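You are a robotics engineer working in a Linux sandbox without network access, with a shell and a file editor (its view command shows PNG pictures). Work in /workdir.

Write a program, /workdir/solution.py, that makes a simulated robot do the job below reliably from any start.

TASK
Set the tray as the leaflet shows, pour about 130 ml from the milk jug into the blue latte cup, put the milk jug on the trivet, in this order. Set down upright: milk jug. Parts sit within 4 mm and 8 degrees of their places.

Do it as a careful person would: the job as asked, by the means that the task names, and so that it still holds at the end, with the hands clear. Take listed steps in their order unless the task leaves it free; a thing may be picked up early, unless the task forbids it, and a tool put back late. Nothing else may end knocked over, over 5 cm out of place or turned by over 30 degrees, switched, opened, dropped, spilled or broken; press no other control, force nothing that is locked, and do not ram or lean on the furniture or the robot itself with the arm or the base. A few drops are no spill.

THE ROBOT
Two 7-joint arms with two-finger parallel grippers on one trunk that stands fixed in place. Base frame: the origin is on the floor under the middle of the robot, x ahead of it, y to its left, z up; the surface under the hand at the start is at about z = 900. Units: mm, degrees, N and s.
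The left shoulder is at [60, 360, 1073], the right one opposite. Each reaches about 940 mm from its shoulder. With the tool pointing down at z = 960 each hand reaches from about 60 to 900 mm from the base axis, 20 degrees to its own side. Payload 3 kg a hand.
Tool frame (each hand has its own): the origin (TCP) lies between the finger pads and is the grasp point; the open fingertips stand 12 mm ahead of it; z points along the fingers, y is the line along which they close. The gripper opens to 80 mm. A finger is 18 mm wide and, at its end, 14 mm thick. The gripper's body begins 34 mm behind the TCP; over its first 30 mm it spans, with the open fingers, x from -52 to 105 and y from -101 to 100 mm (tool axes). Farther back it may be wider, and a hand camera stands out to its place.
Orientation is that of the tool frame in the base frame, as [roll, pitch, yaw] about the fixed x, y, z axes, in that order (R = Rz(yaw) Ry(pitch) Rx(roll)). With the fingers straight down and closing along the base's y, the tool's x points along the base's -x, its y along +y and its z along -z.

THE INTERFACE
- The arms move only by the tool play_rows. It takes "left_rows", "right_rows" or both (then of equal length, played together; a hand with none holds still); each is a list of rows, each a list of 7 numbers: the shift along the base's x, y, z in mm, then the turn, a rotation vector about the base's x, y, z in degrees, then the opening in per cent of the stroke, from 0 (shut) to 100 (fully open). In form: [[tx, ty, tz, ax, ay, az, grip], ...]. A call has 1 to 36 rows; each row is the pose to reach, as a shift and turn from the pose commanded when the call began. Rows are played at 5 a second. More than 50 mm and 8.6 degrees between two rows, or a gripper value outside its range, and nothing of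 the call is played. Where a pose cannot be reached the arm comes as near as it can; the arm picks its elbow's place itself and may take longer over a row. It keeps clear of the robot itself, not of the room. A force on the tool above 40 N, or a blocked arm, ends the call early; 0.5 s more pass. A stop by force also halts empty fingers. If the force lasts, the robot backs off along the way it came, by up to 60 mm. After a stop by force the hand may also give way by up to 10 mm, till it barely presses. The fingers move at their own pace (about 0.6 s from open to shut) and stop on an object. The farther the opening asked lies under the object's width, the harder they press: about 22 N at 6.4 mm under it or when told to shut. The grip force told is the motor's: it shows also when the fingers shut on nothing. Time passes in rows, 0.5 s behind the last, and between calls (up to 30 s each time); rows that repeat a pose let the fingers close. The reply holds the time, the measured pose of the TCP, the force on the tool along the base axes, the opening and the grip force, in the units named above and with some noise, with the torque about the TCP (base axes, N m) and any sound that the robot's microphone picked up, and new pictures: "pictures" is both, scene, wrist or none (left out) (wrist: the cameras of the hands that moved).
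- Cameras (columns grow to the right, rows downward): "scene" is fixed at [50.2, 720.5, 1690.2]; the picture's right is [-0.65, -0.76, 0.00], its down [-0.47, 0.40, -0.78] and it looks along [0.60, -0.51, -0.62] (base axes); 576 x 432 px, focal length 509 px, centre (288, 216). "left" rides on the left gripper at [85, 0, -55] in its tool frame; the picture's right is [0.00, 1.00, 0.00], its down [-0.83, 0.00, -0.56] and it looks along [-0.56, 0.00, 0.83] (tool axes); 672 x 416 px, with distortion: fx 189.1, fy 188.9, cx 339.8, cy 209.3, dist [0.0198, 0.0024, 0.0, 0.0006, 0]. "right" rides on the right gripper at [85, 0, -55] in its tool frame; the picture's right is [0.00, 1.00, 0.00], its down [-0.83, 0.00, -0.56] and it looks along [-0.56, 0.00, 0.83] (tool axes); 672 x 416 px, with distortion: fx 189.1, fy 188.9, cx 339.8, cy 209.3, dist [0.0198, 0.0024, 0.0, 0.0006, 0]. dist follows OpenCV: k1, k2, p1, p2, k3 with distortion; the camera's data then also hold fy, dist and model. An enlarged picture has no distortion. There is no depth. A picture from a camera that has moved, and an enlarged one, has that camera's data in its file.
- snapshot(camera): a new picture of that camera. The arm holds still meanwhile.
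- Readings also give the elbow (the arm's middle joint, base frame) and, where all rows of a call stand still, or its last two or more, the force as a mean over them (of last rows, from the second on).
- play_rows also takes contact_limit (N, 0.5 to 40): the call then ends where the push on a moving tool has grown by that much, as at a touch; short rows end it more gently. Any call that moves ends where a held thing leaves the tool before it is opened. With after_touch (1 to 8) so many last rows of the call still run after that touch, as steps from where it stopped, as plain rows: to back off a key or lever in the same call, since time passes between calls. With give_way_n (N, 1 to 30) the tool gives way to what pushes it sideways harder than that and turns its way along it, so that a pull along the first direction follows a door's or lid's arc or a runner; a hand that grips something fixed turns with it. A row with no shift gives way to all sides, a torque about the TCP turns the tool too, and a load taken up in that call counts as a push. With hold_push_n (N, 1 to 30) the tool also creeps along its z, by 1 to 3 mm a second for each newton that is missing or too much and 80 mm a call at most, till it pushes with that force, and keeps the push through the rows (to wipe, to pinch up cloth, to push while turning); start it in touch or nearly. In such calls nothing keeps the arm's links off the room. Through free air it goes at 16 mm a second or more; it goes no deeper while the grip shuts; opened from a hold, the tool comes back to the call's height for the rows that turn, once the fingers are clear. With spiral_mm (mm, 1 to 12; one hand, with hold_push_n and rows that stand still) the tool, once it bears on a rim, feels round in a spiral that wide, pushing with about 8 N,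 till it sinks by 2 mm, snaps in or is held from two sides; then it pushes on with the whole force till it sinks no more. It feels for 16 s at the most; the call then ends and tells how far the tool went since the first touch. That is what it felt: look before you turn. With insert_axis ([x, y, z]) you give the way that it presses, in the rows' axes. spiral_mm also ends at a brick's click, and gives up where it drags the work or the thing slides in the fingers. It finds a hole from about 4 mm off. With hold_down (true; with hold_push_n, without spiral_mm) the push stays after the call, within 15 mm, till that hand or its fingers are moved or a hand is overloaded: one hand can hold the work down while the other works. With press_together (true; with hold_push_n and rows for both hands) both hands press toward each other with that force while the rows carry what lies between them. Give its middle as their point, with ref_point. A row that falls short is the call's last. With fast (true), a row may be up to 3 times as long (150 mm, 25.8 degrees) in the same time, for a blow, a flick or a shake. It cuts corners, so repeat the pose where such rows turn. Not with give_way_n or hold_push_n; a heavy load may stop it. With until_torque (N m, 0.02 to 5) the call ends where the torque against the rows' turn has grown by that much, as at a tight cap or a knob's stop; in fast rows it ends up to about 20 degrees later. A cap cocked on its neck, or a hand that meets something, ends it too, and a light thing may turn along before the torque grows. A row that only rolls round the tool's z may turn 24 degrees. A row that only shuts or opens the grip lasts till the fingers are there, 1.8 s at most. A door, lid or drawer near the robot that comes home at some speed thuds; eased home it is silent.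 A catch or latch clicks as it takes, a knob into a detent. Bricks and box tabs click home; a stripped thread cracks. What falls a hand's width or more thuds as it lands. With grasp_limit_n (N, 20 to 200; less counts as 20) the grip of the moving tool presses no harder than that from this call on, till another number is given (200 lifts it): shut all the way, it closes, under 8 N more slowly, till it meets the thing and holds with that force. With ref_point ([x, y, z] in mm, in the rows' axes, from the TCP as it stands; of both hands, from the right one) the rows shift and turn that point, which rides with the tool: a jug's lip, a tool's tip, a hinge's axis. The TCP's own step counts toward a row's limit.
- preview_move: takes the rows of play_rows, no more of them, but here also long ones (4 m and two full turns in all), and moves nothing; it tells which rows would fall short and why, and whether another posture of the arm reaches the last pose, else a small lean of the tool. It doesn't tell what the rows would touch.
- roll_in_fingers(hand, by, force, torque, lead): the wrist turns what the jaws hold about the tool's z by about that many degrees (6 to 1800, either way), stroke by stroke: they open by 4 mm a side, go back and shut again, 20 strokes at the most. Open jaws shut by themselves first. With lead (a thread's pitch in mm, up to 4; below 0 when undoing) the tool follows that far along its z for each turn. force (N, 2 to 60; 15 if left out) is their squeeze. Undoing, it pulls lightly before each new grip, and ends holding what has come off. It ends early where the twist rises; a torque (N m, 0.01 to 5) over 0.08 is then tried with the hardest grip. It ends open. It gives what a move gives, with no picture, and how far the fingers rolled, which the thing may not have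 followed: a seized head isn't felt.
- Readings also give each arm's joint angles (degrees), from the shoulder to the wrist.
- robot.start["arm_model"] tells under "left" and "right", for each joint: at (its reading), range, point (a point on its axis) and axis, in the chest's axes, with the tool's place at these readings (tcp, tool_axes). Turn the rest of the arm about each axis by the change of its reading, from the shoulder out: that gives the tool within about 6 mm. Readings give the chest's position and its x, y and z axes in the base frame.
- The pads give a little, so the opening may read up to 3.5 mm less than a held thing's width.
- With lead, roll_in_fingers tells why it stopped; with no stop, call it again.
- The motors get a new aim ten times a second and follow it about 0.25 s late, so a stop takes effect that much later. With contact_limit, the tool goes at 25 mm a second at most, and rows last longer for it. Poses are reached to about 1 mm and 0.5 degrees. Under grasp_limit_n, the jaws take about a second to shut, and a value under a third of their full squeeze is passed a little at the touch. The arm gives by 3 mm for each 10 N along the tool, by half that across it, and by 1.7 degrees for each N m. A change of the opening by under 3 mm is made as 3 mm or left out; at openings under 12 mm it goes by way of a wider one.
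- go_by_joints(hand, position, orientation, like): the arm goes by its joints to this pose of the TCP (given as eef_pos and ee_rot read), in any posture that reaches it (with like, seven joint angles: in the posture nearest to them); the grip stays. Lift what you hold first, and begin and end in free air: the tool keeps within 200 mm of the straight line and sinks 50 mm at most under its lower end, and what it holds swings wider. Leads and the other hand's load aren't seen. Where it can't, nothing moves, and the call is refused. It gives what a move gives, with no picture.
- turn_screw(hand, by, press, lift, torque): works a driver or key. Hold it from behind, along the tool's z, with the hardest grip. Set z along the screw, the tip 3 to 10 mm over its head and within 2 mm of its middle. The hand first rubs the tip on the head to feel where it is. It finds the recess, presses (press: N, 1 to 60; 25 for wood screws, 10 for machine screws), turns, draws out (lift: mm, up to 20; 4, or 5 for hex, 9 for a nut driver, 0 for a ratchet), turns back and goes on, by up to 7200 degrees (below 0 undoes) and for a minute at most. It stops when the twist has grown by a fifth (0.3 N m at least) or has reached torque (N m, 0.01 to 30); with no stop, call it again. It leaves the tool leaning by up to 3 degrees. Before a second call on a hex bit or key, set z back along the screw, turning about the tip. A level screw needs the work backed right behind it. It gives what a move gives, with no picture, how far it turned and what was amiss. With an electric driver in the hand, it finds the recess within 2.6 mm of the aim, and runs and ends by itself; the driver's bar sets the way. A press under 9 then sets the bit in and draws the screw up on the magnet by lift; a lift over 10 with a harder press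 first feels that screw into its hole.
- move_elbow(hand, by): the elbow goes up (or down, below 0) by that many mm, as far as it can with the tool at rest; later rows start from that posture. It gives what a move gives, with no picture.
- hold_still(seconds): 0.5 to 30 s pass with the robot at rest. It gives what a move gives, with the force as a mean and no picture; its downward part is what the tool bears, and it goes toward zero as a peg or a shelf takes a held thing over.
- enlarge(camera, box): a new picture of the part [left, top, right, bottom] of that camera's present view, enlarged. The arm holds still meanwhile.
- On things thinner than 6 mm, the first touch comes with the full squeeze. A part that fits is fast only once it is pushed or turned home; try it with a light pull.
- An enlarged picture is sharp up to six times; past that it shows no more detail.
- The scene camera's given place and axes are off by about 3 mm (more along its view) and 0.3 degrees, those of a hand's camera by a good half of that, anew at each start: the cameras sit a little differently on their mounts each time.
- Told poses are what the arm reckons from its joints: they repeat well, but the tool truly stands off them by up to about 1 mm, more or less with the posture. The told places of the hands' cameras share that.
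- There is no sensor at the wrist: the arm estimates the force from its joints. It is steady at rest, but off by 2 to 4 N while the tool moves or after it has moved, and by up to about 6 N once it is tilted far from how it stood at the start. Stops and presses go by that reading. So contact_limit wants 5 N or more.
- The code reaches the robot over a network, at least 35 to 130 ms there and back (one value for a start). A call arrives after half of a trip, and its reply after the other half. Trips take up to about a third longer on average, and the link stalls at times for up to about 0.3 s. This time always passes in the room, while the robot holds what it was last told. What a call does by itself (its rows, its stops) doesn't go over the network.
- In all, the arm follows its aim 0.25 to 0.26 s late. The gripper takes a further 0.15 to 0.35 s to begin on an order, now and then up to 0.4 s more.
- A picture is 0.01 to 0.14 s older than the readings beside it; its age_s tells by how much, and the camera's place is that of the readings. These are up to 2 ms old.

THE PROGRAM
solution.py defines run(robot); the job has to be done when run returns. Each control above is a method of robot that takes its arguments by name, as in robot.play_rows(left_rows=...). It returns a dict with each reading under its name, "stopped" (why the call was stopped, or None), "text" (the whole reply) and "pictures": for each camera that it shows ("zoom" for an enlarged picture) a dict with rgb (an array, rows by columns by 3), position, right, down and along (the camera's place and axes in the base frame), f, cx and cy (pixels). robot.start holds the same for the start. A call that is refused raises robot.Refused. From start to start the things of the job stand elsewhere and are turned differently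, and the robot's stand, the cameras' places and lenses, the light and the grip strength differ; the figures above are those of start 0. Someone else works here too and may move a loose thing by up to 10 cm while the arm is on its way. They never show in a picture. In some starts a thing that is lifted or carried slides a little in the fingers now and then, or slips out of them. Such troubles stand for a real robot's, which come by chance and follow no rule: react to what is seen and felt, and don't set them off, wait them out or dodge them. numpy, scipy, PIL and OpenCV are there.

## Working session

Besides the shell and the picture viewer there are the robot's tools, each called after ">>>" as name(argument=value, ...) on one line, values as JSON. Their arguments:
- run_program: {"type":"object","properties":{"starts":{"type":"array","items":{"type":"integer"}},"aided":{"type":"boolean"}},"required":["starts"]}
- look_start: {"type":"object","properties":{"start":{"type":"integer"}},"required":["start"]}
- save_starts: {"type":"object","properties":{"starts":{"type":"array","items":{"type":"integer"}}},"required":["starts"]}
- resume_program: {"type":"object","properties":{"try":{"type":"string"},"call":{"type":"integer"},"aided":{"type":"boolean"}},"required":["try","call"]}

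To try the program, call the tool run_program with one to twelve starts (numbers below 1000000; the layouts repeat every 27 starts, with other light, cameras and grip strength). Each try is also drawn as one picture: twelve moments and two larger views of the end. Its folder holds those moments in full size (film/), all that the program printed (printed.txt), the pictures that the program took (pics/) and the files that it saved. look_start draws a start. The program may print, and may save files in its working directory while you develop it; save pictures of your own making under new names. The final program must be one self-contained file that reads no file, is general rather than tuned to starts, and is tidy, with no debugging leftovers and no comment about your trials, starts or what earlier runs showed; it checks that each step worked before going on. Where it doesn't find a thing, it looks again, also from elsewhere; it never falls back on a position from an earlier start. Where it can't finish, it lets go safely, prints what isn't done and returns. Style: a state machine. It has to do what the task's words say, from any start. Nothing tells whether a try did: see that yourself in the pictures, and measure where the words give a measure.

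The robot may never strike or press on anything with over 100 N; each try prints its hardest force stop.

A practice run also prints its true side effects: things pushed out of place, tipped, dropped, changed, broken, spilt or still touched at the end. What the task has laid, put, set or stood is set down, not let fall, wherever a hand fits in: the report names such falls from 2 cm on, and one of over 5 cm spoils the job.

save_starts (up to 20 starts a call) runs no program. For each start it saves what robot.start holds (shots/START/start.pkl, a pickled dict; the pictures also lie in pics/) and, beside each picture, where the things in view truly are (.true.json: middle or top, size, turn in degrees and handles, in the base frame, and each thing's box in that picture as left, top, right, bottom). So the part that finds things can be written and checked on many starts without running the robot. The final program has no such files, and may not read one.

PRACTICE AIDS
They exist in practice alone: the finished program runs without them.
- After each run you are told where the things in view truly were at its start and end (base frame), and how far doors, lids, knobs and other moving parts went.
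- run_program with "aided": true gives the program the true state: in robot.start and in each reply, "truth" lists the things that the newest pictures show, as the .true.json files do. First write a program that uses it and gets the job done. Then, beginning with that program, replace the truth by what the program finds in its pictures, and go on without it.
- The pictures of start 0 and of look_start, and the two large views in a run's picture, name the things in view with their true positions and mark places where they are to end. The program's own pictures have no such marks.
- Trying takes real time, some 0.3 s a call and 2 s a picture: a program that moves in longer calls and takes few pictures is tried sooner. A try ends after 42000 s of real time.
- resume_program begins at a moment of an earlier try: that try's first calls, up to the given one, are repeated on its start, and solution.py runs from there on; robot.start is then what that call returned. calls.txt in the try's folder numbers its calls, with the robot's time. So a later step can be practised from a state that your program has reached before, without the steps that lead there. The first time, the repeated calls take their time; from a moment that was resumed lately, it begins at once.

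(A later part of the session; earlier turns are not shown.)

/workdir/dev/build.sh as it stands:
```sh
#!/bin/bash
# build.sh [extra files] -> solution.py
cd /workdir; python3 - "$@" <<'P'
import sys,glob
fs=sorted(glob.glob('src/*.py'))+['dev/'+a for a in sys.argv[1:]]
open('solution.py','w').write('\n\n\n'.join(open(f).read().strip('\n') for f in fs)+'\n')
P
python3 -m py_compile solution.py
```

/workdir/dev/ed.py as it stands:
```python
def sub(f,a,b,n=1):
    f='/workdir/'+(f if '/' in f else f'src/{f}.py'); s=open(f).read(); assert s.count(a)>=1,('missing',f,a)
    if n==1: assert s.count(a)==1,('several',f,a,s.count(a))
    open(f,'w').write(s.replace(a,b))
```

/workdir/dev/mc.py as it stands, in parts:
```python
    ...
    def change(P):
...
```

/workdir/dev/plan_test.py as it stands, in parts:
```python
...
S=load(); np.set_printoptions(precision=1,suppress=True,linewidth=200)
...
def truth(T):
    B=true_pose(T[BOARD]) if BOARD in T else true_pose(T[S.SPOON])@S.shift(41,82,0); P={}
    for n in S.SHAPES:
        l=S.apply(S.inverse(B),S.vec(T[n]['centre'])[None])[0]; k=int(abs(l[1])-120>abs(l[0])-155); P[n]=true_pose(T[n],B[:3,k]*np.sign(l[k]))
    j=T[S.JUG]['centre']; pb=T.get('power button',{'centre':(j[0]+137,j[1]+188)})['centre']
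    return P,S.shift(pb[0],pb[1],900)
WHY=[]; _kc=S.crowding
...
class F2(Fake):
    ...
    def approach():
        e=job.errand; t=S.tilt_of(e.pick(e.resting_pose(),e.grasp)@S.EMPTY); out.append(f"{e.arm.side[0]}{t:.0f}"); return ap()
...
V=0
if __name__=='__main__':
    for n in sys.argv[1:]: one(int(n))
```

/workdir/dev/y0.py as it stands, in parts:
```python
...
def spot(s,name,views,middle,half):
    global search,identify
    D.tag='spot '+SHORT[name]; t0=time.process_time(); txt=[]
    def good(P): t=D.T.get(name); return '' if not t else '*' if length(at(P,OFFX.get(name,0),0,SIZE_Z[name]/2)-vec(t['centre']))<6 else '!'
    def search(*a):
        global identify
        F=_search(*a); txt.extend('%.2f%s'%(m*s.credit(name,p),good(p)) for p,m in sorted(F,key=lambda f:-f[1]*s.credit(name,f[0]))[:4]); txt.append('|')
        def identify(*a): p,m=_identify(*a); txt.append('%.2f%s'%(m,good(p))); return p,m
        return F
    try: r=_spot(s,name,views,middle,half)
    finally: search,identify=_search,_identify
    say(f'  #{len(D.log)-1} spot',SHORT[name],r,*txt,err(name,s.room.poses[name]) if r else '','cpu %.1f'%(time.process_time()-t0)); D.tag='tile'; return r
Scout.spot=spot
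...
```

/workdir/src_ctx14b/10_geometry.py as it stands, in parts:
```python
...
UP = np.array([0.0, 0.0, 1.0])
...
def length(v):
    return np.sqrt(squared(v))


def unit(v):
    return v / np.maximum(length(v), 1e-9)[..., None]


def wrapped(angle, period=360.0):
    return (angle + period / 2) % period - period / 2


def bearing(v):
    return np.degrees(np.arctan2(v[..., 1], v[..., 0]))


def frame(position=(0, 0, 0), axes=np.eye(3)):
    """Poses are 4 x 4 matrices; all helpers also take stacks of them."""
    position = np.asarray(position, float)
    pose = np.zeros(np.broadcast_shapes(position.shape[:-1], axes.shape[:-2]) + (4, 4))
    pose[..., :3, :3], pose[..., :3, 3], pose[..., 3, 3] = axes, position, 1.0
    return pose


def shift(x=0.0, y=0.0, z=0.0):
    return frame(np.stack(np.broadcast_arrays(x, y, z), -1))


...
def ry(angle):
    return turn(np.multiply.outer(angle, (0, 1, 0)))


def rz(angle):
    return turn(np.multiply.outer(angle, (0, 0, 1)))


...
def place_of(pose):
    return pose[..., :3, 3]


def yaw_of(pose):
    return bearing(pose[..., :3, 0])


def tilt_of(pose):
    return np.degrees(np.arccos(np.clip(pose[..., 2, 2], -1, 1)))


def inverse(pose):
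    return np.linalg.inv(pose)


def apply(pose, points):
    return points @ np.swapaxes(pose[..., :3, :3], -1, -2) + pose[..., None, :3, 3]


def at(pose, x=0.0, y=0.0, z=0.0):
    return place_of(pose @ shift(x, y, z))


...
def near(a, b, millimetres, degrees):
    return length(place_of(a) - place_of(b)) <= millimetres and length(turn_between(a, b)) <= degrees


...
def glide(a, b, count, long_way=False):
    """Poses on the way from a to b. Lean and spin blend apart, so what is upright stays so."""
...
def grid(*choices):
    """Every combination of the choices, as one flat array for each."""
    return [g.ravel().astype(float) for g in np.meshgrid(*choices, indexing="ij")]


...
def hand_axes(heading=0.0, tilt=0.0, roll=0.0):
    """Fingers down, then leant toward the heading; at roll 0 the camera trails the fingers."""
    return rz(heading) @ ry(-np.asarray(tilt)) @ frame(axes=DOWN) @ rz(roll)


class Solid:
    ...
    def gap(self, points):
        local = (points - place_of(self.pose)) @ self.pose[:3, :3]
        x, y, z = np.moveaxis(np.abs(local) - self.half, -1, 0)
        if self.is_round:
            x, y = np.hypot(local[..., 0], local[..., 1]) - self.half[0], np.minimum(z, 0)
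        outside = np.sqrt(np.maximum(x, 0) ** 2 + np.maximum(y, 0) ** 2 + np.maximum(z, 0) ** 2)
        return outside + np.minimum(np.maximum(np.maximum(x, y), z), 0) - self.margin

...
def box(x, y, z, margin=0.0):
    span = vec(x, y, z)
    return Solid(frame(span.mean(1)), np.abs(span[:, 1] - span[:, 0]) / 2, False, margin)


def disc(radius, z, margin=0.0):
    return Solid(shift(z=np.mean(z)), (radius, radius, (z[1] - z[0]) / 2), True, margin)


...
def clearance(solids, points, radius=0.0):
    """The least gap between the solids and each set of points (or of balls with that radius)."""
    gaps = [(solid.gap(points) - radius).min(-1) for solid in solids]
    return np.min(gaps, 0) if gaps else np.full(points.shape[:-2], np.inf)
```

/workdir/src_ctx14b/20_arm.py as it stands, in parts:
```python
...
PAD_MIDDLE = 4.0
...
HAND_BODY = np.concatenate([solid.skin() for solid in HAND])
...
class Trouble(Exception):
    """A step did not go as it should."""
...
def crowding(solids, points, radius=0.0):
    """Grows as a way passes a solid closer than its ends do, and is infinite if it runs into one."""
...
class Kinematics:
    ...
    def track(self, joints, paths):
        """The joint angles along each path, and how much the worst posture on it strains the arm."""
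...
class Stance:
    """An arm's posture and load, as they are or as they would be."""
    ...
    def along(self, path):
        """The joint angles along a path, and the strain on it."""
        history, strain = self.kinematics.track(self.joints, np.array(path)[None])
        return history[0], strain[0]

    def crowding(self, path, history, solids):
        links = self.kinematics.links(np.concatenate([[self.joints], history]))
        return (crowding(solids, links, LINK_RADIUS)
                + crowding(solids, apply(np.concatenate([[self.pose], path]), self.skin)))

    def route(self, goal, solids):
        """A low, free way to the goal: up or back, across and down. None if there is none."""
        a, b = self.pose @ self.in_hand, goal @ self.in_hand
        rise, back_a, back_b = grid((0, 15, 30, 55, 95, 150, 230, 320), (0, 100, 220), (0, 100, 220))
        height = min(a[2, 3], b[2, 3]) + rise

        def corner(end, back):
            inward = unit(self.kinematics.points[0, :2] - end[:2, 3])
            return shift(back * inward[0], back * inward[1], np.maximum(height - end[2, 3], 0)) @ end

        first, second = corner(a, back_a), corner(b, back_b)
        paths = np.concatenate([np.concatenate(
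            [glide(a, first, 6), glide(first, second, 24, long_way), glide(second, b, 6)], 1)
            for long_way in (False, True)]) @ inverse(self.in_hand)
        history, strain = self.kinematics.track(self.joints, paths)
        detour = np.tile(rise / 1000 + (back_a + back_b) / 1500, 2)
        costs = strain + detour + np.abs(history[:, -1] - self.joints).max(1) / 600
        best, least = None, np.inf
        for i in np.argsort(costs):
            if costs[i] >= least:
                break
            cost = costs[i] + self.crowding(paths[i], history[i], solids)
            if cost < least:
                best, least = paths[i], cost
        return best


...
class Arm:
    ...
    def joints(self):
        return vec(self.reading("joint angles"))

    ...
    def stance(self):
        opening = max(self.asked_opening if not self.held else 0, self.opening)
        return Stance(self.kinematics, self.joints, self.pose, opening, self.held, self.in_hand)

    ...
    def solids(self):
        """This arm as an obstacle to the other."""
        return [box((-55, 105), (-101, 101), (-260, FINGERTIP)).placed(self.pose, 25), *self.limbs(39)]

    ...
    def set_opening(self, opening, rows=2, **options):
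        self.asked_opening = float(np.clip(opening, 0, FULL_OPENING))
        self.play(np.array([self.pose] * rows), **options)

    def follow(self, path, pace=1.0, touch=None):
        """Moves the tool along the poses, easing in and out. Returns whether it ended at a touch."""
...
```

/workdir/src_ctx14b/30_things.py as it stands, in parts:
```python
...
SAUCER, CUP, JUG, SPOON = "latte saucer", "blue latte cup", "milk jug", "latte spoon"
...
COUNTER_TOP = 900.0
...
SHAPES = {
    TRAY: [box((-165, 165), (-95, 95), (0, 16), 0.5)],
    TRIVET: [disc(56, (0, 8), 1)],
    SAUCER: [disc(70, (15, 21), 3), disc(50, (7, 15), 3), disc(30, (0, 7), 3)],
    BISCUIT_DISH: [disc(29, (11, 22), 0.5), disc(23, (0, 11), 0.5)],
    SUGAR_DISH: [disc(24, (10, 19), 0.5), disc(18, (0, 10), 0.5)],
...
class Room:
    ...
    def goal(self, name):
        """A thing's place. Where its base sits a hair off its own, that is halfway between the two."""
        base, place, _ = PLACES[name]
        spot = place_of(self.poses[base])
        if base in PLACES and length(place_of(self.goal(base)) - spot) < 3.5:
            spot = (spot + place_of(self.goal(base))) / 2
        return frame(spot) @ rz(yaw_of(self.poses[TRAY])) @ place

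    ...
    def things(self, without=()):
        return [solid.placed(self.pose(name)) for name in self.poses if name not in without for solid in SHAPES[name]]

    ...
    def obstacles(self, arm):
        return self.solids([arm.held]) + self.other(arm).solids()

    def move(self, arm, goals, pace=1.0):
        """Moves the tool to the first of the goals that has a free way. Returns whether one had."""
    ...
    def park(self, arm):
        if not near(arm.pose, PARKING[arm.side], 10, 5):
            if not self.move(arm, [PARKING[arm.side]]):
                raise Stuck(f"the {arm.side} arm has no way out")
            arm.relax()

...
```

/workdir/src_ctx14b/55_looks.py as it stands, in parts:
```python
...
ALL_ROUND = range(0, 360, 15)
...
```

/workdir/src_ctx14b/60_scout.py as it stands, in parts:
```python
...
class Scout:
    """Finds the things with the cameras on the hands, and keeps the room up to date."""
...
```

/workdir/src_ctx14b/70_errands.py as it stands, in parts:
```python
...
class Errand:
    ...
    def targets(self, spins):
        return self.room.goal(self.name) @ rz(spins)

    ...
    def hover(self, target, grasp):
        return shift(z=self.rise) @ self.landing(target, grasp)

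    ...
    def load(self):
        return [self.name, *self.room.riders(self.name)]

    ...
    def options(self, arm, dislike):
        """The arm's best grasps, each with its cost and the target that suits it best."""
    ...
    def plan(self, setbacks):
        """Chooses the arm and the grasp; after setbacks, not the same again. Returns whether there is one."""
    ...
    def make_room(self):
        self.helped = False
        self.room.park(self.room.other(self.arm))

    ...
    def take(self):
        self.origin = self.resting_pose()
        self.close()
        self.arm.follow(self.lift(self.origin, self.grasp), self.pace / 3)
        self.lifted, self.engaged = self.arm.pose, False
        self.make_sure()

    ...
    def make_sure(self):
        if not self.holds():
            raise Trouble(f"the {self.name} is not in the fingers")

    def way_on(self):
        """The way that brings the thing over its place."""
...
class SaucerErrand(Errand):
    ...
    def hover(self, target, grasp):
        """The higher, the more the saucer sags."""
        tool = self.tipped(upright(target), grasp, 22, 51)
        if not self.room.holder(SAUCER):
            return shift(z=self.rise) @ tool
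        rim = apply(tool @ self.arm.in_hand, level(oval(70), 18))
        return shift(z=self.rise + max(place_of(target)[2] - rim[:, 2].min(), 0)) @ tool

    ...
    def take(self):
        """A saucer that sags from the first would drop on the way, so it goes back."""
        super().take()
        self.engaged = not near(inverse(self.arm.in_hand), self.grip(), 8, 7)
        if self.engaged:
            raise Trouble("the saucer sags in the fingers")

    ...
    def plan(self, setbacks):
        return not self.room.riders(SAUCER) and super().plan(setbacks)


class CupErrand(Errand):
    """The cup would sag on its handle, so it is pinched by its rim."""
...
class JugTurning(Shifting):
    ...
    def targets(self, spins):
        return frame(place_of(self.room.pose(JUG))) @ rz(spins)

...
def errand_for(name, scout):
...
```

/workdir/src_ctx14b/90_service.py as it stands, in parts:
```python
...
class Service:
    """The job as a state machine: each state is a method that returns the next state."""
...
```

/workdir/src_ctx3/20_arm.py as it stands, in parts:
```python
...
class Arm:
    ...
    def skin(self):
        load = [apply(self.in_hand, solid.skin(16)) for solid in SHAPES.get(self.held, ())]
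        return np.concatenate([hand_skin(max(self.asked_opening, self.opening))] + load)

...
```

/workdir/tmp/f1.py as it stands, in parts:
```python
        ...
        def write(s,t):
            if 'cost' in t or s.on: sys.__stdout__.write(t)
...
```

```bash
cd /workdir && cat src/80_pour.py && cat dev/ed.py && cat tmp/c6.py | head -60; cat dev/y5.py
```

```text
# ---------------------------------------------------------------- pouring

MILK = 130.0
SPOUT = vec(-57.5, 0, 108)
WATCH_FROM = [(-20, 200, 330), (-90, 220, 300), (30, 150, 380)]


def cup_radius(height):
    return 35.1 + 0.176 * height


def cup_volume(height):
    """Millilitres up to that height, from an arbitrary mark."""
    return np.pi * cup_radius(height) ** 3 / (3 * 0.176) / 1000


def drink_level(view, cup, blinds, highest):
    """The height in the cup at which the drink meets the dark wall, and how clearly that shows."""
    heights, ring = np.arange(12, highest, 0.25), oval(1.0)[:-1:2]

    def rings(outward):
        flat = (cup_radius(heights) + outward)[:, None, None] * ring
        return np.concatenate([flat, np.broadcast_to(heights[:, None, None], flat.shape[:2] + (1,))], -1)

    points, eye = rings(0), apply(inverse(cup), view.eye[None])[0]
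    at_rim = points + (eye - points) * (65 - points[..., 2:]) / (eye[2] - points[..., 2:])
    seen = (length(at_rim[..., :2]) < 44) & view.shows(apply(cup, points), blinds)
    inner, outer = [view.sample(view.project(apply(cup, rings(outward))), 0.7) for outward in (-0.6, 0.6)]
    step = (inner[..., 0] - outer[..., 0]) / (inner[..., 0] + outer[..., 0] + 0.15)
    clearness = (step * seen).sum(1) / np.maximum(seen.sum(1), 16)
    peak = np.argmax(clearness)
    weights = np.maximum(clearness - 0.7 * clearness[peak], 0) * (np.abs(heights - heights[peak]) < 2.5) + 1e-12
    return np.average(heights, weights=weights), clearness[peak]


def pouring(cup, heading, tilt):
    """Poses of the jug, tilted toward the heading with its spout low over the cup.

    It swings round to that heading while it is still dry, which spares the wrist at both ends of the tilt.
    """
    heading = heading + np.interp(tilt, (0, 40), (18, 0))
    forward = np.interp(tilt, (0, 20, 40, 55), (-56, -31, -17, -15))
    height = np.interp(tilt, (0, 20, 40, 55, 75), (140, 127, 105, 90, 86))
    return frame(place_of(cup)) @ rz(heading) @ shift(forward, 0, height) @ rz(180) @ ry(-tilt) @ frame(-SPOUT)


class Pourer:
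    """Pours with the right hand while the left hand's camera watches the drink rise."""

    FLOW = 9.0          # ml a second
    PER_DEGREE = 9.5    # ml that the jug gives for each degree
    LAG = 0.4           # seconds that the milk runs on after a picture, if the jug goes back at once
    DRY_TILT, FULL_TILT = 34.0, 77.0

    def __init__(self, scout):
        self.scout, self.room = scout, scout.room
        self.watcher, self.arm = scout.arms
        self.espresso = self.level = None
        self.milk, self.tilt, self.heading, self.posts = 0.0, self.DRY_TILT, 0.0, 0

    @property
    def is_done(self):
        return self.milk > 0.95 * MILK

    def post_watcher(self):
        cup = place_of(self.room.pose(CUP))
        eye, self.posts = cup + WATCH_FROM[self.posts % len(WATCH_FROM)], self.posts + 1
        if not self.scout.post(self.watcher, eye, square(cup + 50 * UP, 60)):
            raise Stuck("there is no place to watch the cup from")

    def measure(self, find_cup=False):
        """Reads how much milk is in the cup. Returns the time of the reading."""
        views = self.scout.close_ups(CUP, self.room.pose(CUP), [self.watcher])
        if not views or find_cup and not self.scout.track(CUP, [self.watcher], views):
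            raise Lost(CUP)
        highest = 62 if find_cup else min(self.level + 9, 62)
        level, clearness = drink_level(views[0], self.room.pose(CUP), self.scout.blinds(CUP), highest)
        if clearness < (0.08 if find_cup else 0.04):
            raise Trouble("the drink's level doesn't show")
        self.level, self.espresso = level, self.espresso or level
        self.milk = max(cup_volume(level) - cup_volume(self.espresso), 0)
        return self.arm.link.readings["time_s"]

    def tools(self, tilts, heading=None):
        heading = self.heading if heading is None else heading
        return pouring(self.room.pose(CUP), heading, vec(tilts)) @ inverse(self.arm.in_hand)

    def cost(self, heading):
        """What it takes to pour toward that heading. The last degrees of the tilt may be out of reach, at a price."""
        arm, solids, tilts = self.arm, self.room.solids([JUG, CUP]), np.arange(0, 73, 4)
        path = self.tools(tilts, heading)
        cost, joints = arm.kinematics.rate(arm.joints, path[:1], arm.in_hand)
        stance = Stance(arm.kinematics, joints[0], path[0], arm.opening, JUG, arm.in_hand)
        if clearance(solids, apply(path, stance.skin)).min() < 0:
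            return np.inf
        history = stance.along(path)[0]
        strain = np.minimum(arm.kinematics.strain(history), np.where(tilts > 60, 4, np.inf))
        return cost[0] + strain.max() + strain.mean() + stance.crowding(path, history, solids)

    def come_up(self):
        """Brings the jug beside the cup and tilts it as far as it stays dry."""
        self.measure(find_cup=True)
        headings = np.arange(-40.0, 30, 5)
        for self.heading in headings[cheapest(vec([self.cost(heading) for heading in headings]), 3)]:
            if self.room.move(self.arm, self.tools([0]), 0.45):
                return
        raise Stuck("there is no way to pour")

    def pour(self):
        """Tilts on so that the milk runs evenly, and back just before there is enough. Ripples are smoothed out."""
        arm = self.arm
        self.tilt = max(self.DRY_TILT, self.tilt - 10)
        try:
            arm.follow(self.tools(np.linspace(0, self.tilt, 12)), 0.4)
            then = self.measure(find_cup=True)
            milk, flow, hold = self.milk, 0.0, 0.0
            while self.tilt < self.FULL_TILT:
                step = np.clip(1.3 * flow / self.PER_DEGREE + 0.2 * (self.FLOW - flow), 0, 2)
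                self.tilt += step
                if arm.play(self.tools([self.tilt - step / 2, self.tilt])):
                    raise Stopped("the pouring arm was stopped")
                now = self.measure()
                cycle, then = now - then, now
                surprise = self.milk - milk - flow * cycle
                milk, flow = milk + flow * cycle + 0.6 * surprise, max(flow + 0.2 * surprise / cycle, 0)
                hold = (MILK - milk) / max(flow, 2) - self.LAG
                if hold < cycle:
                    break
            onward = np.arange(np.clip(round(5 * hold), 0, 8) + 1) * 0.2 * flow / self.PER_DEGREE
            arm.play(self.tools(self.tilt + np.concatenate([onward[1:], onward[-1] - (6, 13, 19, 23)])))
        finally:
            tilt = tilt_of(self.room.pose(JUG))
            arm.follow(self.tools(np.linspace(tilt, 0, 12)), 0.45)
        self.measure(find_cup=True)
def sub(f,a,b,n=1):
    f='/workdir/'+(f if '/' in f else f'src/{f}.py'); s=open(f).read(); assert s.count(a)>=1,('missing',f,a)
    if n==1: assert s.count(a)==1,('several',f,a,s.count(a))
    open(f,'w').write(s.replace(a,b))
import sys; sys.path.insert(0,'/workdir/dev')
from plan_test import *
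r=F2(S,14); r.calls=r.relaxed=0; P,M=truth(r.T); job=r.job=S.Service(r); room=job.room; room.machine=M; room.poses=dict(P)
for n in (S.SAUCER,S.BISCUIT_DISH): room.poses[n]=room.goal(n)
for a in room.arms: room.park(a)
e=S.errand_for(S.BISCUIT,job.scout); e.slack=1.8
for arm in room.arms:
    picks=e.pick(e.resting_pose(),e.grasps); aw=e.awkwardness(picks,e.opening); st=arm.kinematics.rate(arm.joints,picks)[0]
    lean=S.tilt_of(picks@S.EMPTY).round(); c=e.dislike+aw+0.5*e.awkwardness(picks@S.shift(z=-45),e.opening); free=S.cheapest(c,400)
    print(arm.side,len(picks),{int(l):(int(np.isfinite(aw[lean==l]).sum()),int(np.isfinite((aw+st)[lean==l]).sum()),int((lean[free]==l).sum()),int(np.isfinite(st[free][lean[free]==l]).sum())) for l in np.unique(lean)})
    O=e.options(arm,e.dislike); print(len(O),[e.is_feasible(*o[1:]) for o in O[:10]])
# only survey + saucer, no early clearing
_init=Service.__init__
def init(s,robot):
    _init(s,robot); s.given_up={CLEARING,TRIVET,INSPECTION,*[n for n in PLACES if n!=SAUCER]}
Service.__init__=init
Service.finish=lambda s: None
```

```bash
cd /workdir/dev && cat > /tmp/ed1.py <<'EOF'
import sys; sys.path.insert(0,'/workdir/dev')
from ed import sub
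sub('30_things','''    CUP: [disc(50, (25, 65), 3), disc(40, (0, 25), 3), box((45, 85), (-6, 6), (15, 60), 3)],''',
'''    CUP: [disc(50, (20, 65), 3), disc(43, (7, 20), 3), disc(33, (0, 7), 3), box((45, 85), (-6, 6), (15, 60), 3)],''')
sub('30_things','''        self.arms, self.poses, self.machine = arms, {}, None
''','''        self.arms, self.poses, self.machine = arms, {}, None
        self.level = 25.0   # how high the drink stands in the cup
''')
sub('30_things','''    def move(self, arm, goals, pace=1.0):''','''    def move(self, arm, goals, pace=1.0, route=Stance.route):''')
sub('30_things','''            way = arm.stance.route(goal, self.obstacles(arm))''','''            way = route(arm.stance, goal, self.obstacles(arm))''')
sub('80_pour','''        self.espresso = self.level = None
        self.milk, self.tilt, self.heading, self.posts = 0.0, self.DRY_TILT, 0.0, 0''','''        self.espresso, self.milk, self.tilt, self.heading, self.posts = None, 0.0, self.DRY_TILT, 0.0, 0''')
sub('80_pour','min(self.level + 9, 62)','min(self.room.level + 9, 62)')
sub('80_pour','self.level, self.espresso = level,','self.room.level, self.espresso = level,')
sub('10_geometry','''    def blocks(self, eye, points):''','''    def top_under(self, points, leeway):
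        """The height of this upright solid's top, for the points that lie over it or that close beside it."""
        height = place_of(self.pose)[2]
        is_over = self.gap(points * (1, 1, 0) + height * UP) + self.margin < leeway
        return np.where(is_over, height + self.half[2], 0)

    def blocks(self, eye, points):''')
sub('20_arm','''        return best


class Link:''','''        return best

    def skim(self, goal, solids, gap):
        """The straight way to the goal, that far over the counter and the flat things. None if it isn't free."""
        path = glide(self.pose @ self.in_hand, goal @ self.in_hand, 64) @ inverse(self.in_hand)
        points, flat = apply(path, self.skin), [solid for solid in solids if solid.top < COUNTER_TOP + 40]
        floor = np.max([solid.top_under(points, gap) for solid in flat], 0, initial=COUNTER_TOP)
        path = np.concatenate([shift(z=(floor + gap - points[..., 2]).max(1)) @ path, [goal]])
        history, strain = self.along(path)
        return path if np.isfinite(strain + self.crowding(path, history, solids)) else None


class Link:''')
EOF
echo
```

```text
(no output)
```

```bash
cd /workdir/dev && python3 - <<'EOF'
s=open('/tmp/ed1.py').read()
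a=s.index("    def skim(self")
b=s.index("\n\nclass Link:''')")
s=s[:a]+'''    def skim(self, goal, solids, ground, gap):
        """The straight way to the goal, that far over the counter and the ground's solids. None if it isn't free."""
        path = glide(self.pose @ self.in_hand, goal @ self.in_hand, 64) @ inverse(self.in_hand)
        points = apply(path, self.skin)
        floor = np.max([solid.top_under(points, gap) for solid in ground], 0, initial=COUNTER_TOP)
        path = np.concatenate([shift(z=(floor + gap - points[..., 2]).max(1)) @ path, [goal]])
        history, strain = self.along(path)
        return path if np.isfinite(strain + self.crowding(path, history, solids)) else None
'''+s[b:]
s+='''
sub('70_errands',"""    def is_feasible(self, arm, grasp, target):""",\'\'\'    def route(self, stance, goal, solids):
        """The way for the loaded hand."""
        return stance.route(goal, solids)

    def is_feasible(self, arm, grasp, target):\'\'\')
sub('70_errands',"""        way = loaded.route(self.hover(target, grasp), self.room.solids(self.load())) if np.isfinite(strain) else None
        return way""","""        if not np.isfinite(strain):
            return False
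        way = self.route(loaded, self.hover(target, grasp), self.room.solids(self.load()))
        return way""")
sub('70_errands',"""        loaded = Stance(arm.kinematics, joints[-1], lift[-1], self.widths[1], self.name, inverse(grasp))
        if not np.isfinite(strain):
            return False
""","""        if not np.isfinite(strain):
            return False
        loaded = Stance(arm.kinematics, joints[-1], lift[-1], self.widths[1], self.name, inverse(grasp))
""")
sub('70_errands',"way = arm.stance.route(self.hover(targets[i], grip), self.room.obstacles(arm))","way = self.route(arm.stance, self.hover(targets[i], grip), self.room.obstacles(arm))")
sub('70_errands',"self.lifted], self.pace)","self.lifted], self.pace, self.route)")
sub('70_errands',\'\'\'class SaucerErrand(Errand):
    """The saucer is too wide to span, so it is pinched by its sloping rim.

    The hand can't lie as flat as that slope near the counter. It wedges the rim between its fingers, tips the saucer
    up on the far edge of its foot, and sets it down the same way.
    """

    stops = (45, 20)
    rise, pace, is_bulky = 36, 0.6, True
    leeway = (3.0, 3.5, 0.0, 3.0)
    SLOPE, LEG = 73, 65
\'\'\',\'\'\'class RimErrand(Errand):
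    """What is too wide to span is pinched by its rim, where it may sag or slide."""

    is_bulky = True
    leg = 65            # how far it is carried between two looks
    play = (8, 6)       # how far it may shift in the fingers on the way, in mm and degrees

    def carry(self):
        """Goes by short legs with a look after each, since a load that has sunk would plough the tray along."""
        arm, way, planned = self.arm, self.way_on(), self.arm.in_hand
        while len(way):
            count = max(1, np.cumprod(length(place_of(way) - place_of(arm.pose)) < self.leg).sum())
            arm.follow(way[:count], self.pace)
            way = way[count:]
            self.make_sure()
            if not near(arm.in_hand, planned, *self.play):
                raise Trouble(f"the {self.name} has shifted in the fingers")


class SaucerErrand(RimErrand):
    """Near the counter the hand can't lie as flat as the saucer's sloping rim. It wedges the rim between its fingers,
    tips the saucer up on the far edge of its foot, and sets it down the same way."""

    stops = (45, 20)
    rise, pace = 36, 0.6
    leeway = (3.0, 3.5, 0.0, 3.0)
    SLOPE = 73
\'\'\')
sub('70_errands',\'\'\'    def carry(self):
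        """Goes by short legs with a look after each, since a saucer that sags would plough the tray along."""
        arm, way, planned = self.arm, self.way_on(), self.arm.in_hand
        while len(way):
            count = max(1, np.cumprod(length(place_of(way) - place_of(arm.pose)) < self.LEG).sum())
            arm.follow(way[:count], self.pace)
            way = way[count:]
            self.make_sure()
            if not near(arm.in_hand, planned, 8, 6):
                raise Trouble("the saucer has shifted in the fingers")

\'\'\','')
sub('70_errands',\'\'\'class CupErrand(Errand):
    """The cup would sag on its handle, so it is pinched by its rim."""

    stops = (32,)
    rise, sink, pace, is_bulky = 20, 3.0, 0.5, True

    def __init__(self, scout):
        spin, lean, roll = grid(range(35, 330, 10), (0, 12, -12, 24, -24, 36, -36), (0, 180))
        grasps = rz(spin) @ shift(47.2, 0, 58) @ ry(10) @ hand_axes(90, lean, roll) @ shift(z=-PAD_MIDDLE)
        super().__init__(CUP, scout, grasps, np.abs(lean) / 100, 26, (1, 10))
\'\'\',\'\'\'class CupErrand(RimErrand):
    """The cup would sag on its handle. The fingers reach down its wall as far as the drink allows, and it goes slowly
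    and low: should it slip, it lands at once and is still between them."""

    stops = (46,)
    rise, sink, pace, leg, play = 18, 3.0, 0.15, 24, (3.5, 5)
    GAP = 5.0

    def __init__(self, scout):
        heights = np.unique(np.clip((44, 51, 58), scout.room.level + 16, 58))
        z, spin, lean, roll = grid(heights, range(35, 330, 10), (0, 12, -12, 24, -24, 36, -36), (0, 180))
        grasps = rz(spin) @ shift(37 + 0.176 * z, 0, z) @ ry(10) @ hand_axes(90, lean, roll) @ shift(z=-PAD_MIDDLE)
        fits = clearance(SHAPES[CUP], apply(grasps, HAND_BODY)) > 0
        super().__init__(CUP, scout, grasps[fits], (np.abs(lean) / 100 + (z - heights[0]) / 10)[fits], 26, (1, 10))

    def lift(self, pose, grasp):
        return [shift(z=self.GAP) @ pose @ grasp]

    def route(self, stance, goal, solids):
        way = stance.skim(goal, solids[1:], self.room.things([CUP, JUG]), self.GAP)
        return stance.route(goal, solids) if way is None else way
\'\'\')
'''
open('/tmp/ed1.py','w').write(s)
EOF
python3 /tmp/ed1.py && bash build.sh && cat > /workdir/tmp/k1.py <<'EOF'
# cup plan per layout
import sys; sys.path.insert(0,'/workdir/dev')
from plan_test import *
def setup(n,change=None):
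    r=F2(S,n); r.calls=r.relaxed=0; P,M=truth(r.T); job=r.job=S.Service(r); room=job.room; room.machine=M
    if change: change(P)
    room.poses=dict(P)
    for k in list(S.PLACES)[:6]: room.poses[k]=room.goal(k)
    S.Scout.track=lambda s,*a:True
    for a in room.arms: room.park(a)
    return r,job,room
if __name__=='__main__':
  for n in map(int,sys.argv[1:]):
    r,job,room=setup(n); log=[]
    sk=S.Stance.skim
    def skim(s,*a):
        w=sk(s,*a); log.append('s' if w is not None else 'X'); return w
    S.Stance.skim=skim
    t0=time.time(); e=job.errand=S.errand_for(S.CUP,job.scout); ok=e.plan(0); t=time.time()-t0
    if ok:
        g=e.grasp; pm=S.at(g,z=4)
        e.make_room(); e.approach(); e.take(); c0=r.calls; w=e.way_on(); e.carry()
        print(n,e.arm.side,'z %.0f spin %.0f tilt %.0f'%(pm[2],S.bearing(pm),S.tilt_of(g@S.EMPTY)),''.join(log),'cpu %.1f'%t,'legs',r.calls-c0,'strain %.2f'%r.worst,'travel %.0f'%S.wrapped(S.bearing(S.place_of(room.goal(S.CUP))-S.place_of(e.origin))-S.yaw_of(e.origin)),((w@e.arm.in_hand)[::4,2,3]-900).round().astype(int) if n%9==0 else '',flush=True)
    else: print(n,'no plan',log)
    S.Stance.skim=sk
EOF
cd /workdir; export OMP_NUM_THREADS=1 OPENBLAS_NUM_THREADS=1; (python3 tmp/k1.py $(seq 0 13) > tmp/o1 2>&1 & python3 tmp/k1.py $(seq 14 26) > tmp/o2 2>&1; wait); cat tmp/o1 tmp/o2
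```

```text
0 right z 44 spin 105 tilt 26 sss cpu 2.4 legs 10 strain 0.03 travel 59 [ 5  5  5  5 14 21 30 37 37 37 37 37 37 37 37 37 37]
1 left z 44 spin 95 tilt 26 sss cpu 2.5 legs 9 strain 0.33 travel 59 
2 right z 44 spin 125 tilt 37 sss cpu 2.3 legs 10 strain 0.00 travel 62 
3 right z 44 spin 135 tilt 26 sss cpu 2.3 legs 10 strain 0.00 travel 67 
4 right z 44 spin 135 tilt 37 sss cpu 2.2 legs 10 strain 0.00 travel 63 
5 left z 44 spin 95 tilt 26 sss cpu 2.3 legs 9 strain 0.28 travel 63 
6 right z 44 spin 125 tilt 37 sss cpu 2.2 legs 9 strain 0.08 travel 63 
7 right z 44 spin 105 tilt 26 sss cpu 2.3 legs 10 strain 0.03 travel 63 
8 left z 44 spin 95 tilt 26 sss cpu 2.3 legs 9 strain 0.51 travel 63 
9 right z 44 spin 95 tilt 26 sss cpu 2.6 legs 10 strain 0.00 travel 64 [ 5  5  5  5  5 21 21 30 37 37 37 37 37 37 37 37 37]
10 left z 58 spin 85 tilt 26 sss cpu 2.3 legs 10 strain 0.27 travel 59 
11 right z 44 spin 95 tilt 26 sss cpu 2.6 legs 9 strain 0.00 travel 63 
12 left z 44 spin 85 tilt 16 sss cpu 2.3 legs 10 strain 0.31 travel 72 
13 left z 44 spin 95 tilt 26 sss cpu 2.4 legs 10 strain 0.57 travel 67 
14 left z 44 spin 95 tilt 26 sss cpu 2.4 legs 10 strain 0.28 travel 58 
15 right z 44 spin 95 tilt 26 sss cpu 2.4 legs 9 strain 0.00 travel 63 
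16 left z 44 spin 55 tilt 37 XXX cpu 2.4 legs 14 strain 0.15 travel 68 
17 left z 44 spin 95 tilt 26 sss cpu 2.3 legs 9 strain 0.52 travel 64 
18 left z 44 spin 95 tilt 26 sss cpu 2.4 legs 10 strain 0.57 travel 58 [ 5  5  5  5 14 21 21 30 37 37 37 37 37 37 37 37 37]
19 right z 44 spin 95 tilt 26 sss cpu 2.4 legs 10 strain 0.00 travel 63 
20 left z 58 spin 85 tilt 26 sss cpu 2.2 legs 9 strain 0.27 travel 60 
21 left z 44 spin 95 tilt 26 sss cpu 2.4 legs 10 strain 0.23 travel 70 
22 right z 44 spin 105 tilt 26 sss cpu 2.5 legs 9 strain 0.09 travel 63 
23 left z 44 spin 95 tilt 26 sss cpu 2.4 legs 9 strain 0.52 travel 63 
24 right z 44 spin 105 tilt 26 sss cpu 2.4 legs 9 strain 0.01 travel 70 
25 left z 44 spin 95 tilt 26 sss cpu 2.2 legs 9 strain 0.57 travel 63 
26 left z 44 spin 65 tilt 37 XXX cpu 2.3 legs 11 strain 0.00 travel 58 
```

```bash
cd /workdir; export OMP_NUM_THREADS=1 OPENBLAS_NUM_THREADS=1; cat > tmp/k2.py <<'EOF'
import sys; sys.path.insert(0,'/workdir/tmp')
from k1 import *
import plan_test as pt
pt.V=2
for n in map(int,sys.argv[1:]):
    r,job,room=setup(n); e=job.errand=S.errand_for(S.CUP,job.scout)
    print('layout',n,'cup',S.place_of(room.poses[S.CUP]),S.yaw_of(room.poses[S.CUP]).round(),'rel machine',S.place_of(room.poses[S.CUP])-S.place_of(room.machine),'goal',S.place_of(room.goal(S.CUP))-S.place_of(room.machine))
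    O=sorted([o for a in room.arms for o in e.options(a,e.dislike)],key=lambda o:o[0])
    for c,arm,g,t in O[:12]:
        log=[]; sk=S.Stance.skim
        def skim(s,*a):
            pt.WHY.clear(); w=sk(s,*a); log.append('s' if w is not None else 'X '+' '.join(pt.WHY)); return w
        S.Stance.skim=skim; f=e.is_feasible(arm,g,t); S.Stance.skim=sk; pm=S.at(g,z=4)
        print('  %.2f'%c,arm.side,'z %.0f spin %.0f tilt %.0f'%(pm[2],S.bearing(pm),S.tilt_of(g@S.EMPTY)),f,*log)
EOF
python3 tmp/k2.py 10 16 20 26
```

```text
layout 10 cup [782.  217.6 899.5] 110.0 rel machine [-120.   -56.4   -0.5] goal [-309.4  -19.    19. ]
  2.55 left z 58 spin 85 tilt 26 True s
  2.66 left z 44 spin 95 tilt 26 True s
  2.97 left z 44 spin 105 tilt 26 True X r0.0 solid [680. 609. 975.] [165. 265. 100.] ends 31 -4 min -10@50
  3.34 left z 51 spin 95 tilt 26 True s
  3.48 left z 44 spin 115 tilt 26 True s
  3.58 left z 51 spin 105 tilt 26 True X r0.0 solid [680. 609. 975.] [165. 265. 100.] ends 31 -4 min -8@49
  4.05 left z 51 spin 115 tilt 26 True s
  4.09 left z 58 spin 95 tilt 26 True s
  4.18 left z 58 spin 95 tilt 26 True X r0.0 solid [680. 609. 975.] [165. 265. 100.] ends 16 -4 min -19@35
  4.23 left z 58 spin 105 tilt 26 True X r0.0 solid [680. 609. 975.] [165. 265. 100.] ends 32 -4 min -6@47
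  4.66 left z 58 spin 115 tilt 26 True s
  4.94 left z 58 spin 125 tilt 26 True s
layout 16 cup [830.4 326.4 899.5] 108.0 rel machine [-120.6  -42.6   -0.5] goal [-296.  -31.   19.]
  1.26 left z 44 spin 55 tilt 37 True X r0.0 solid [ 836.  232. 1000.] [12. 12. 10.] ends 1 142 min -3@7
  2.04 left z 44 spin 105 tilt 26 True s
  2.60 left z 44 spin 115 tilt 26 True s
  2.73 left z 51 spin 105 tilt 26 True s
  3.03 left z 44 spin 125 tilt 26 True s
  3.19 left z 51 spin 115 tilt 26 True s
  3.44 left z 58 spin 105 tilt 26 True s
  3.54 left z 44 spin 135 tilt 26 True s
  3.60 left z 51 spin 125 tilt 26 True s
  3.67 left z 58 spin 105 tilt 26 True X r0.0 solid [729. 704. 975.] [165. 265. 100.] ends 15 8 min -8@36
  3.83 left z 58 spin 115 tilt 26 True s
  4.04 left z 51 spin 135 tilt 26 True s
layout 20 cup [782.  217.6 899.5] 110.0 rel machine [-120.   -56.4   -0.5] goal [-300.6  -24.    19. ]
  2.54 left z 58 spin 85 tilt 26 True s
  2.57 left z 44 spin 95 tilt 26 True s
  3.30 left z 51 spin 95 tilt 26 True s
  3.44 left z 44 spin 115 tilt 26 True s
  3.79 left z 51 spin 105 tilt 26 True X r0.0 solid [680. 609. 975.] [165. 265. 100.] ends 31 1 min -9@52
  4.01 left z 51 spin 115 tilt 26 True s
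  4.08 left z 58 spin 95 tilt 26 True s
  4.24 left z 58 spin 105 tilt 26 True X r0.0 solid [680. 609. 975.] [165. 265. 100.] ends 32 1 min -7@50
  4.42 left z 51 spin 125 tilt 26 True s
  4.62 left z 58 spin 115 tilt 26 True s
  4.89 left z 58 spin 125 tilt 26 True s
layout 26 cup [782.  267.6 899.5] 110.0 rel machine [-120.   -56.4   -0.5] goal [-309.6  -15.    19. ]
  1.10 left z 44 spin 65 tilt 37 True X r0.0 solid [ 791.  179. 1000.] [12. 12. 10.] ends 2 167 min -1@5
  1.59 left z 51 spin 65 tilt 37 True s
  2.02 left z 44 spin 95 tilt 26 True s
  2.37 left z 51 spin 95 tilt 26 True s
  2.38 left z 58 spin 85 tilt 26 True s
  2.42 left z 58 spin 55 tilt 37 True s
  2.83 left z 58 spin 45 tilt 37 True X r0.0 solid [ 791.  179. 1000.] [12. 12. 10.] ends 1 169 min -2@4
  2.86 left z 44 spin 105 tilt 26 True X r0.0 solid [680. 659. 975.] [165. 265. 100.] ends 31 -8 min -14@49
  3.05 left z 58 spin 95 tilt 26 True s
  3.34 left z 44 spin 115 tilt 26 True s
  3.44 left z 51 spin 105 tilt 26 True X r0.0 solid [680. 659. 975.] [165. 265. 100.] ends 31 -8 min -12@48
  3.78 left z 44 spin 125 tilt 26 True s
```

```bash
cd /workdir/dev && python3 - <<'EOF'
import sys; sys.path.insert(0,'/workdir/dev')
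from ed import sub
s=open('/workdir/src/20_arm.py').read()
a=s.index("    def route(self, goal, solids):"); b=s.index("\n\nclass Link:")
s=s[:a]+'''    def easiest(self, paths, detours, solids):
        """The best of the paths that are free. None if there is none."""
        history, strain = self.kinematics.track(self.joints, paths)
        costs = strain + detours + np.abs(history[:, -1] - self.joints).max(1) / 600
        best, least = None, np.inf
        for i in np.argsort(costs):
            if costs[i] >= least:
                break
            cost = costs[i] + self.crowding(paths[i], history[i], solids)
            if cost < least:
                best, least = paths[i], cost
        return best

    def route(self, goal, solids):
        """A low way to the goal: up or back, across and down."""
        a, b = self.pose @ self.in_hand, goal @ self.in_hand
        rise, back_a, back_b = grid((0, 15, 30, 55, 95, 150, 230, 320), (0, 100, 220), (0, 100, 220))
        height = min(a[2, 3], b[2, 3]) + rise

        def corner(end, back):
            inward = unit(self.kinematics.points[0, :2] - end[:2, 3])
            return shift(back * inward[0], back * inward[1], np.maximum(height - end[2, 3], 0)) @ end

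        first, second = corner(a, back_a), corner(b, back_b)
        paths = np.concatenate([np.concatenate(
            [glide(a, first, 6), glide(first, second, 24, long_way), glide(second, b, 6)], 1)
            for long_way in (False, True)]) @ inverse(self.in_hand)
        return self.easiest(paths, np.tile(rise / 1000 + (back_a + back_b) / 1500, 2), solids)

    def skim(self, goal, solids, ground, gap):
        """A straight or bowed way to the goal that keeps just that gap over the counter and the ground's solids."""
        a, b, bows = self.pose @ self.in_hand, goal @ self.in_hand, np.arange(-60, 61, 20)
        aside = np.outer(np.sin(np.linspace(0, np.pi, 64)), unit(np.cross(UP, place_of(b - a))))
        paths = frame(np.multiply.outer(bows, aside)) @ glide(a, b, len(aside)) @ inverse(self.in_hand)
        points = apply(paths, self.skin[apply(self.pose, self.skin)[:, 2] < a[2, 3] + 70])
        floor = np.max([solid.top_under(points, gap) for solid in ground], 0, initial=COUNTER_TOP)
        paths[:, :-1, 2, 3] += (floor + gap - points[..., 2]).max(-1)[:, :-1]
        return self.easiest(paths, np.abs(bows) / 200, solids)
'''+s[b:]
open('/workdir/src/20_arm.py','w').write(s)
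sub('70_errands','(z - heights[0]) / 10','(z - heights[0]) / 7')
EOF
bash build.sh; cd /workdir; export OMP_NUM_THREADS=1 OPENBLAS_NUM_THREADS=1; (python3 tmp/k1.py $(seq 0 13) > tmp/o1 2>&1 & python3 tmp/k1.py $(seq 14 26) > tmp/o2 2>&1; wait); cat tmp/o1 tmp/o2 | grep left
```

```text
1 left z 44 spin 95 tilt 26 sss cpu 2.5 legs 10 strain 0.33 travel 59 
5 left z 44 spin 95 tilt 26 sss cpu 2.8 legs 9 strain 0.28 travel 63 
8 left z 44 spin 95 tilt 26 sss cpu 2.6 legs 9 strain 0.51 travel 63 
10 left z 44 spin 95 tilt 26 sss cpu 2.5 legs 10 strain 1.05 travel 59 
12 left z 44 spin 85 tilt 16 sss cpu 2.5 legs 10 strain 0.31 travel 72 
13 left z 44 spin 95 tilt 26 sss cpu 2.7 legs 10 strain 0.57 travel 67 
14 left z 44 spin 95 tilt 26 sss cpu 2.7 legs 10 strain 0.28 travel 58 
16 left z 44 spin 55 tilt 37 XXX cpu 2.7 legs 14 strain 0.15 travel 68 
17 left z 44 spin 95 tilt 26 sss cpu 2.7 legs 9 strain 0.52 travel 64 
18 left z 44 spin 95 tilt 26 sss cpu 2.6 legs 10 strain 0.57 travel 58 [ 5  5  5  5 14 21 21 30 37 37 37 37 37 37 37 37]
20 left z 44 spin 95 tilt 26 sss cpu 2.5 legs 10 strain 1.06 travel 60 
21 left z 44 spin 95 tilt 26 sss cpu 2.7 legs 10 strain 0.23 travel 70 
23 left z 44 spin 95 tilt 26 sss cpu 2.5 legs 9 strain 0.52 travel 63 
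25 left z 44 spin 95 tilt 26 sss cpu 2.6 legs 9 strain 0.57 travel 63 
26 left z 44 spin 65 tilt 37 XXX cpu 2.8 legs 11 strain 0.00 travel 58 
```

```bash
cd /workdir/dev && python3 - <<'EOF'
import sys; sys.path.insert(0,'/workdir/dev')
from ed import sub
sub('70_errands','''    stops = (46,)''','''    stops = (50,)''')
sub('70_errands','[fits], 26, (1, 10))','[fits], 34, (1, 10))')
sub('70_errands','''        way = stance.skim(goal, solids[1:], self.room.things([CUP, JUG]), self.GAP)
        return stance.route(goal, solids) if way is None else way
''','''        """A higher way is the last resort: when no other grasp is left, or the grasp is already chosen."""
        way = stance.skim(goal, solids[1:], self.room.things([CUP, JUG]), self.GAP)
        return stance.route(goal, solids) if way is None and (self.slack or self.arm) else way

    def open_fingers(self):
        self.arm.set_opening(self.opening, 3)
''')
sub('55_looks','spins=ALL_ROUND, lean=12)','spins=ALL_ROUND, lean=18)')
EOF
bash build.sh; cd /workdir; export OMP_NUM_THREADS=1 OPENBLAS_NUM_THREADS=1; (python3 tmp/k1.py $(seq 0 13) > tmp/o1 2>&1 & python3 tmp/k1.py $(seq 14 26) > tmp/o2 2>&1; wait); cat tmp/o1 tmp/o2 | cut -c1-80; grep -n "lean" src/50_fit.py; sed -n 225,250p runs/045_start1037/calls.txt | cut -c1-150
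```

```text
0 right z 44 spin 105 tilt 26 sss cpu 2.7 legs 10 strain 0.03 travel 59 [ 5  5  
1 left z 44 spin 95 tilt 26 sss cpu 2.8 legs 10 strain 0.33 travel 59 
2 right z 44 spin 125 tilt 37 sss cpu 2.7 legs 10 strain 0.00 travel 62 
3 right z 44 spin 135 tilt 26 sss cpu 2.6 legs 10 strain 0.00 travel 67 
4 right z 44 spin 135 tilt 37 sss cpu 2.5 legs 10 strain 0.00 travel 63 
5 left z 44 spin 95 tilt 26 sss cpu 2.6 legs 9 strain 0.28 travel 63 
6 right z 44 spin 125 tilt 37 sss cpu 2.6 legs 10 strain 0.08 travel 63 
7 right z 44 spin 105 tilt 26 sss cpu 2.5 legs 10 strain 0.03 travel 63 
8 left z 44 spin 95 tilt 26 sss cpu 2.5 legs 9 strain 0.51 travel 63 
9 right z 44 spin 95 tilt 26 sss cpu 2.8 legs 10 strain 0.00 travel 64 [ 5  5  5
10 left z 44 spin 95 tilt 26 sss cpu 2.5 legs 10 strain 1.06 travel 59 
11 right z 44 spin 95 tilt 26 sss cpu 2.8 legs 9 strain 0.00 travel 63 
12 left z 44 spin 85 tilt 16 sss cpu 2.5 legs 10 strain 0.31 travel 72 
13 left z 44 spin 95 tilt 26 sss cpu 2.7 legs 10 strain 0.57 travel 67 
14 left z 44 spin 95 tilt 26 sss cpu 2.8 legs 10 strain 0.28 travel 58 
15 right z 44 spin 95 tilt 26 sss cpu 2.9 legs 9 strain 0.00 travel 63 
16 left z 44 spin 105 tilt 26 Xsss cpu 3.0 legs 9 strain 0.77 travel 68 
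17 left z 44 spin 95 tilt 26 sss cpu 2.7 legs 9 strain 0.52 travel 64 
18 left z 44 spin 95 tilt 26 sss cpu 2.7 legs 10 strain 0.57 travel 58 [ 5  5  5
19 right z 44 spin 95 tilt 26 sss cpu 2.8 legs 10 strain 0.00 travel 63 
20 left z 44 spin 95 tilt 26 sss cpu 2.5 legs 10 strain 1.06 travel 60 
21 left z 44 spin 95 tilt 26 sss cpu 2.7 legs 10 strain 0.23 travel 70 
22 right z 44 spin 105 tilt 26 sss cpu 2.7 legs 9 strain 0.10 travel 63 
23 left z 44 spin 95 tilt 26 sss cpu 2.4 legs 9 strain 0.52 travel 63 
24 right z 44 spin 105 tilt 26 sss cpu 2.5 legs 9 strain 0.01 travel 70 
25 left z 44 spin 95 tilt 26 sss cpu 2.7 legs 9 strain 0.57 travel 63 
26 left z 51 spin 65 tilt 37 sss cpu 2.5 legs 10 strain 0.00 travel 58 
46:    Its lean (degrees) and its rise (mm) are how far it may be off level and off its expected height.
49:    def __init__(self, edges=(), bulk=None, patch=(0, 0, 0), tint=None, spins=(0,), lean=0, rise=6, lies=None):
51:        self.bulk, self.tint, self.spins, self.lean, self.lies = bulk, tint, spins, lean, lies
58:        self.freedom = vec(100, 100, rise, lean / 2 + 0.3, lean / 2 + 0.3, 30)
252:def leanings(angle, count):
262:        leans = np.concatenate([[frame()], leanings(look.lean, 6)])[:7 if look.lean else 1]
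263:        turns = (leans[:, None] @ rz(vec(look.spins))).reshape(-1, 4, 4) @ frame(-look.patch)
225 340.0 s play_rows
226 340.1 s enlarge
227 341.8 s enlarge
228 343.4 s play_rows
229 344.4 s play_rows
230 346.0 s play_rows
231 347.4 s play_rows
232 347.4 s enlarge
233 349.1 s enlarge
234 356.1 s play_rows
235 357.2 s go_by_joints
236 362.7 s play_rows
237 362.8 s enlarge
238 364.8 s play_rows
239 364.9 s enlarge
240 366.3 s play_rows
241 368.2 s play_rows
242 370.4 s play_rows
243 371.7 s play_rows
244 371.8 s enlarge
245 375.2 s play_rows
246 376.8 s play_rows
247 379.4 s play_rows
248 381.3 s play_rows
249 381.4 s enlarge
250 381.4 s enlarge
```

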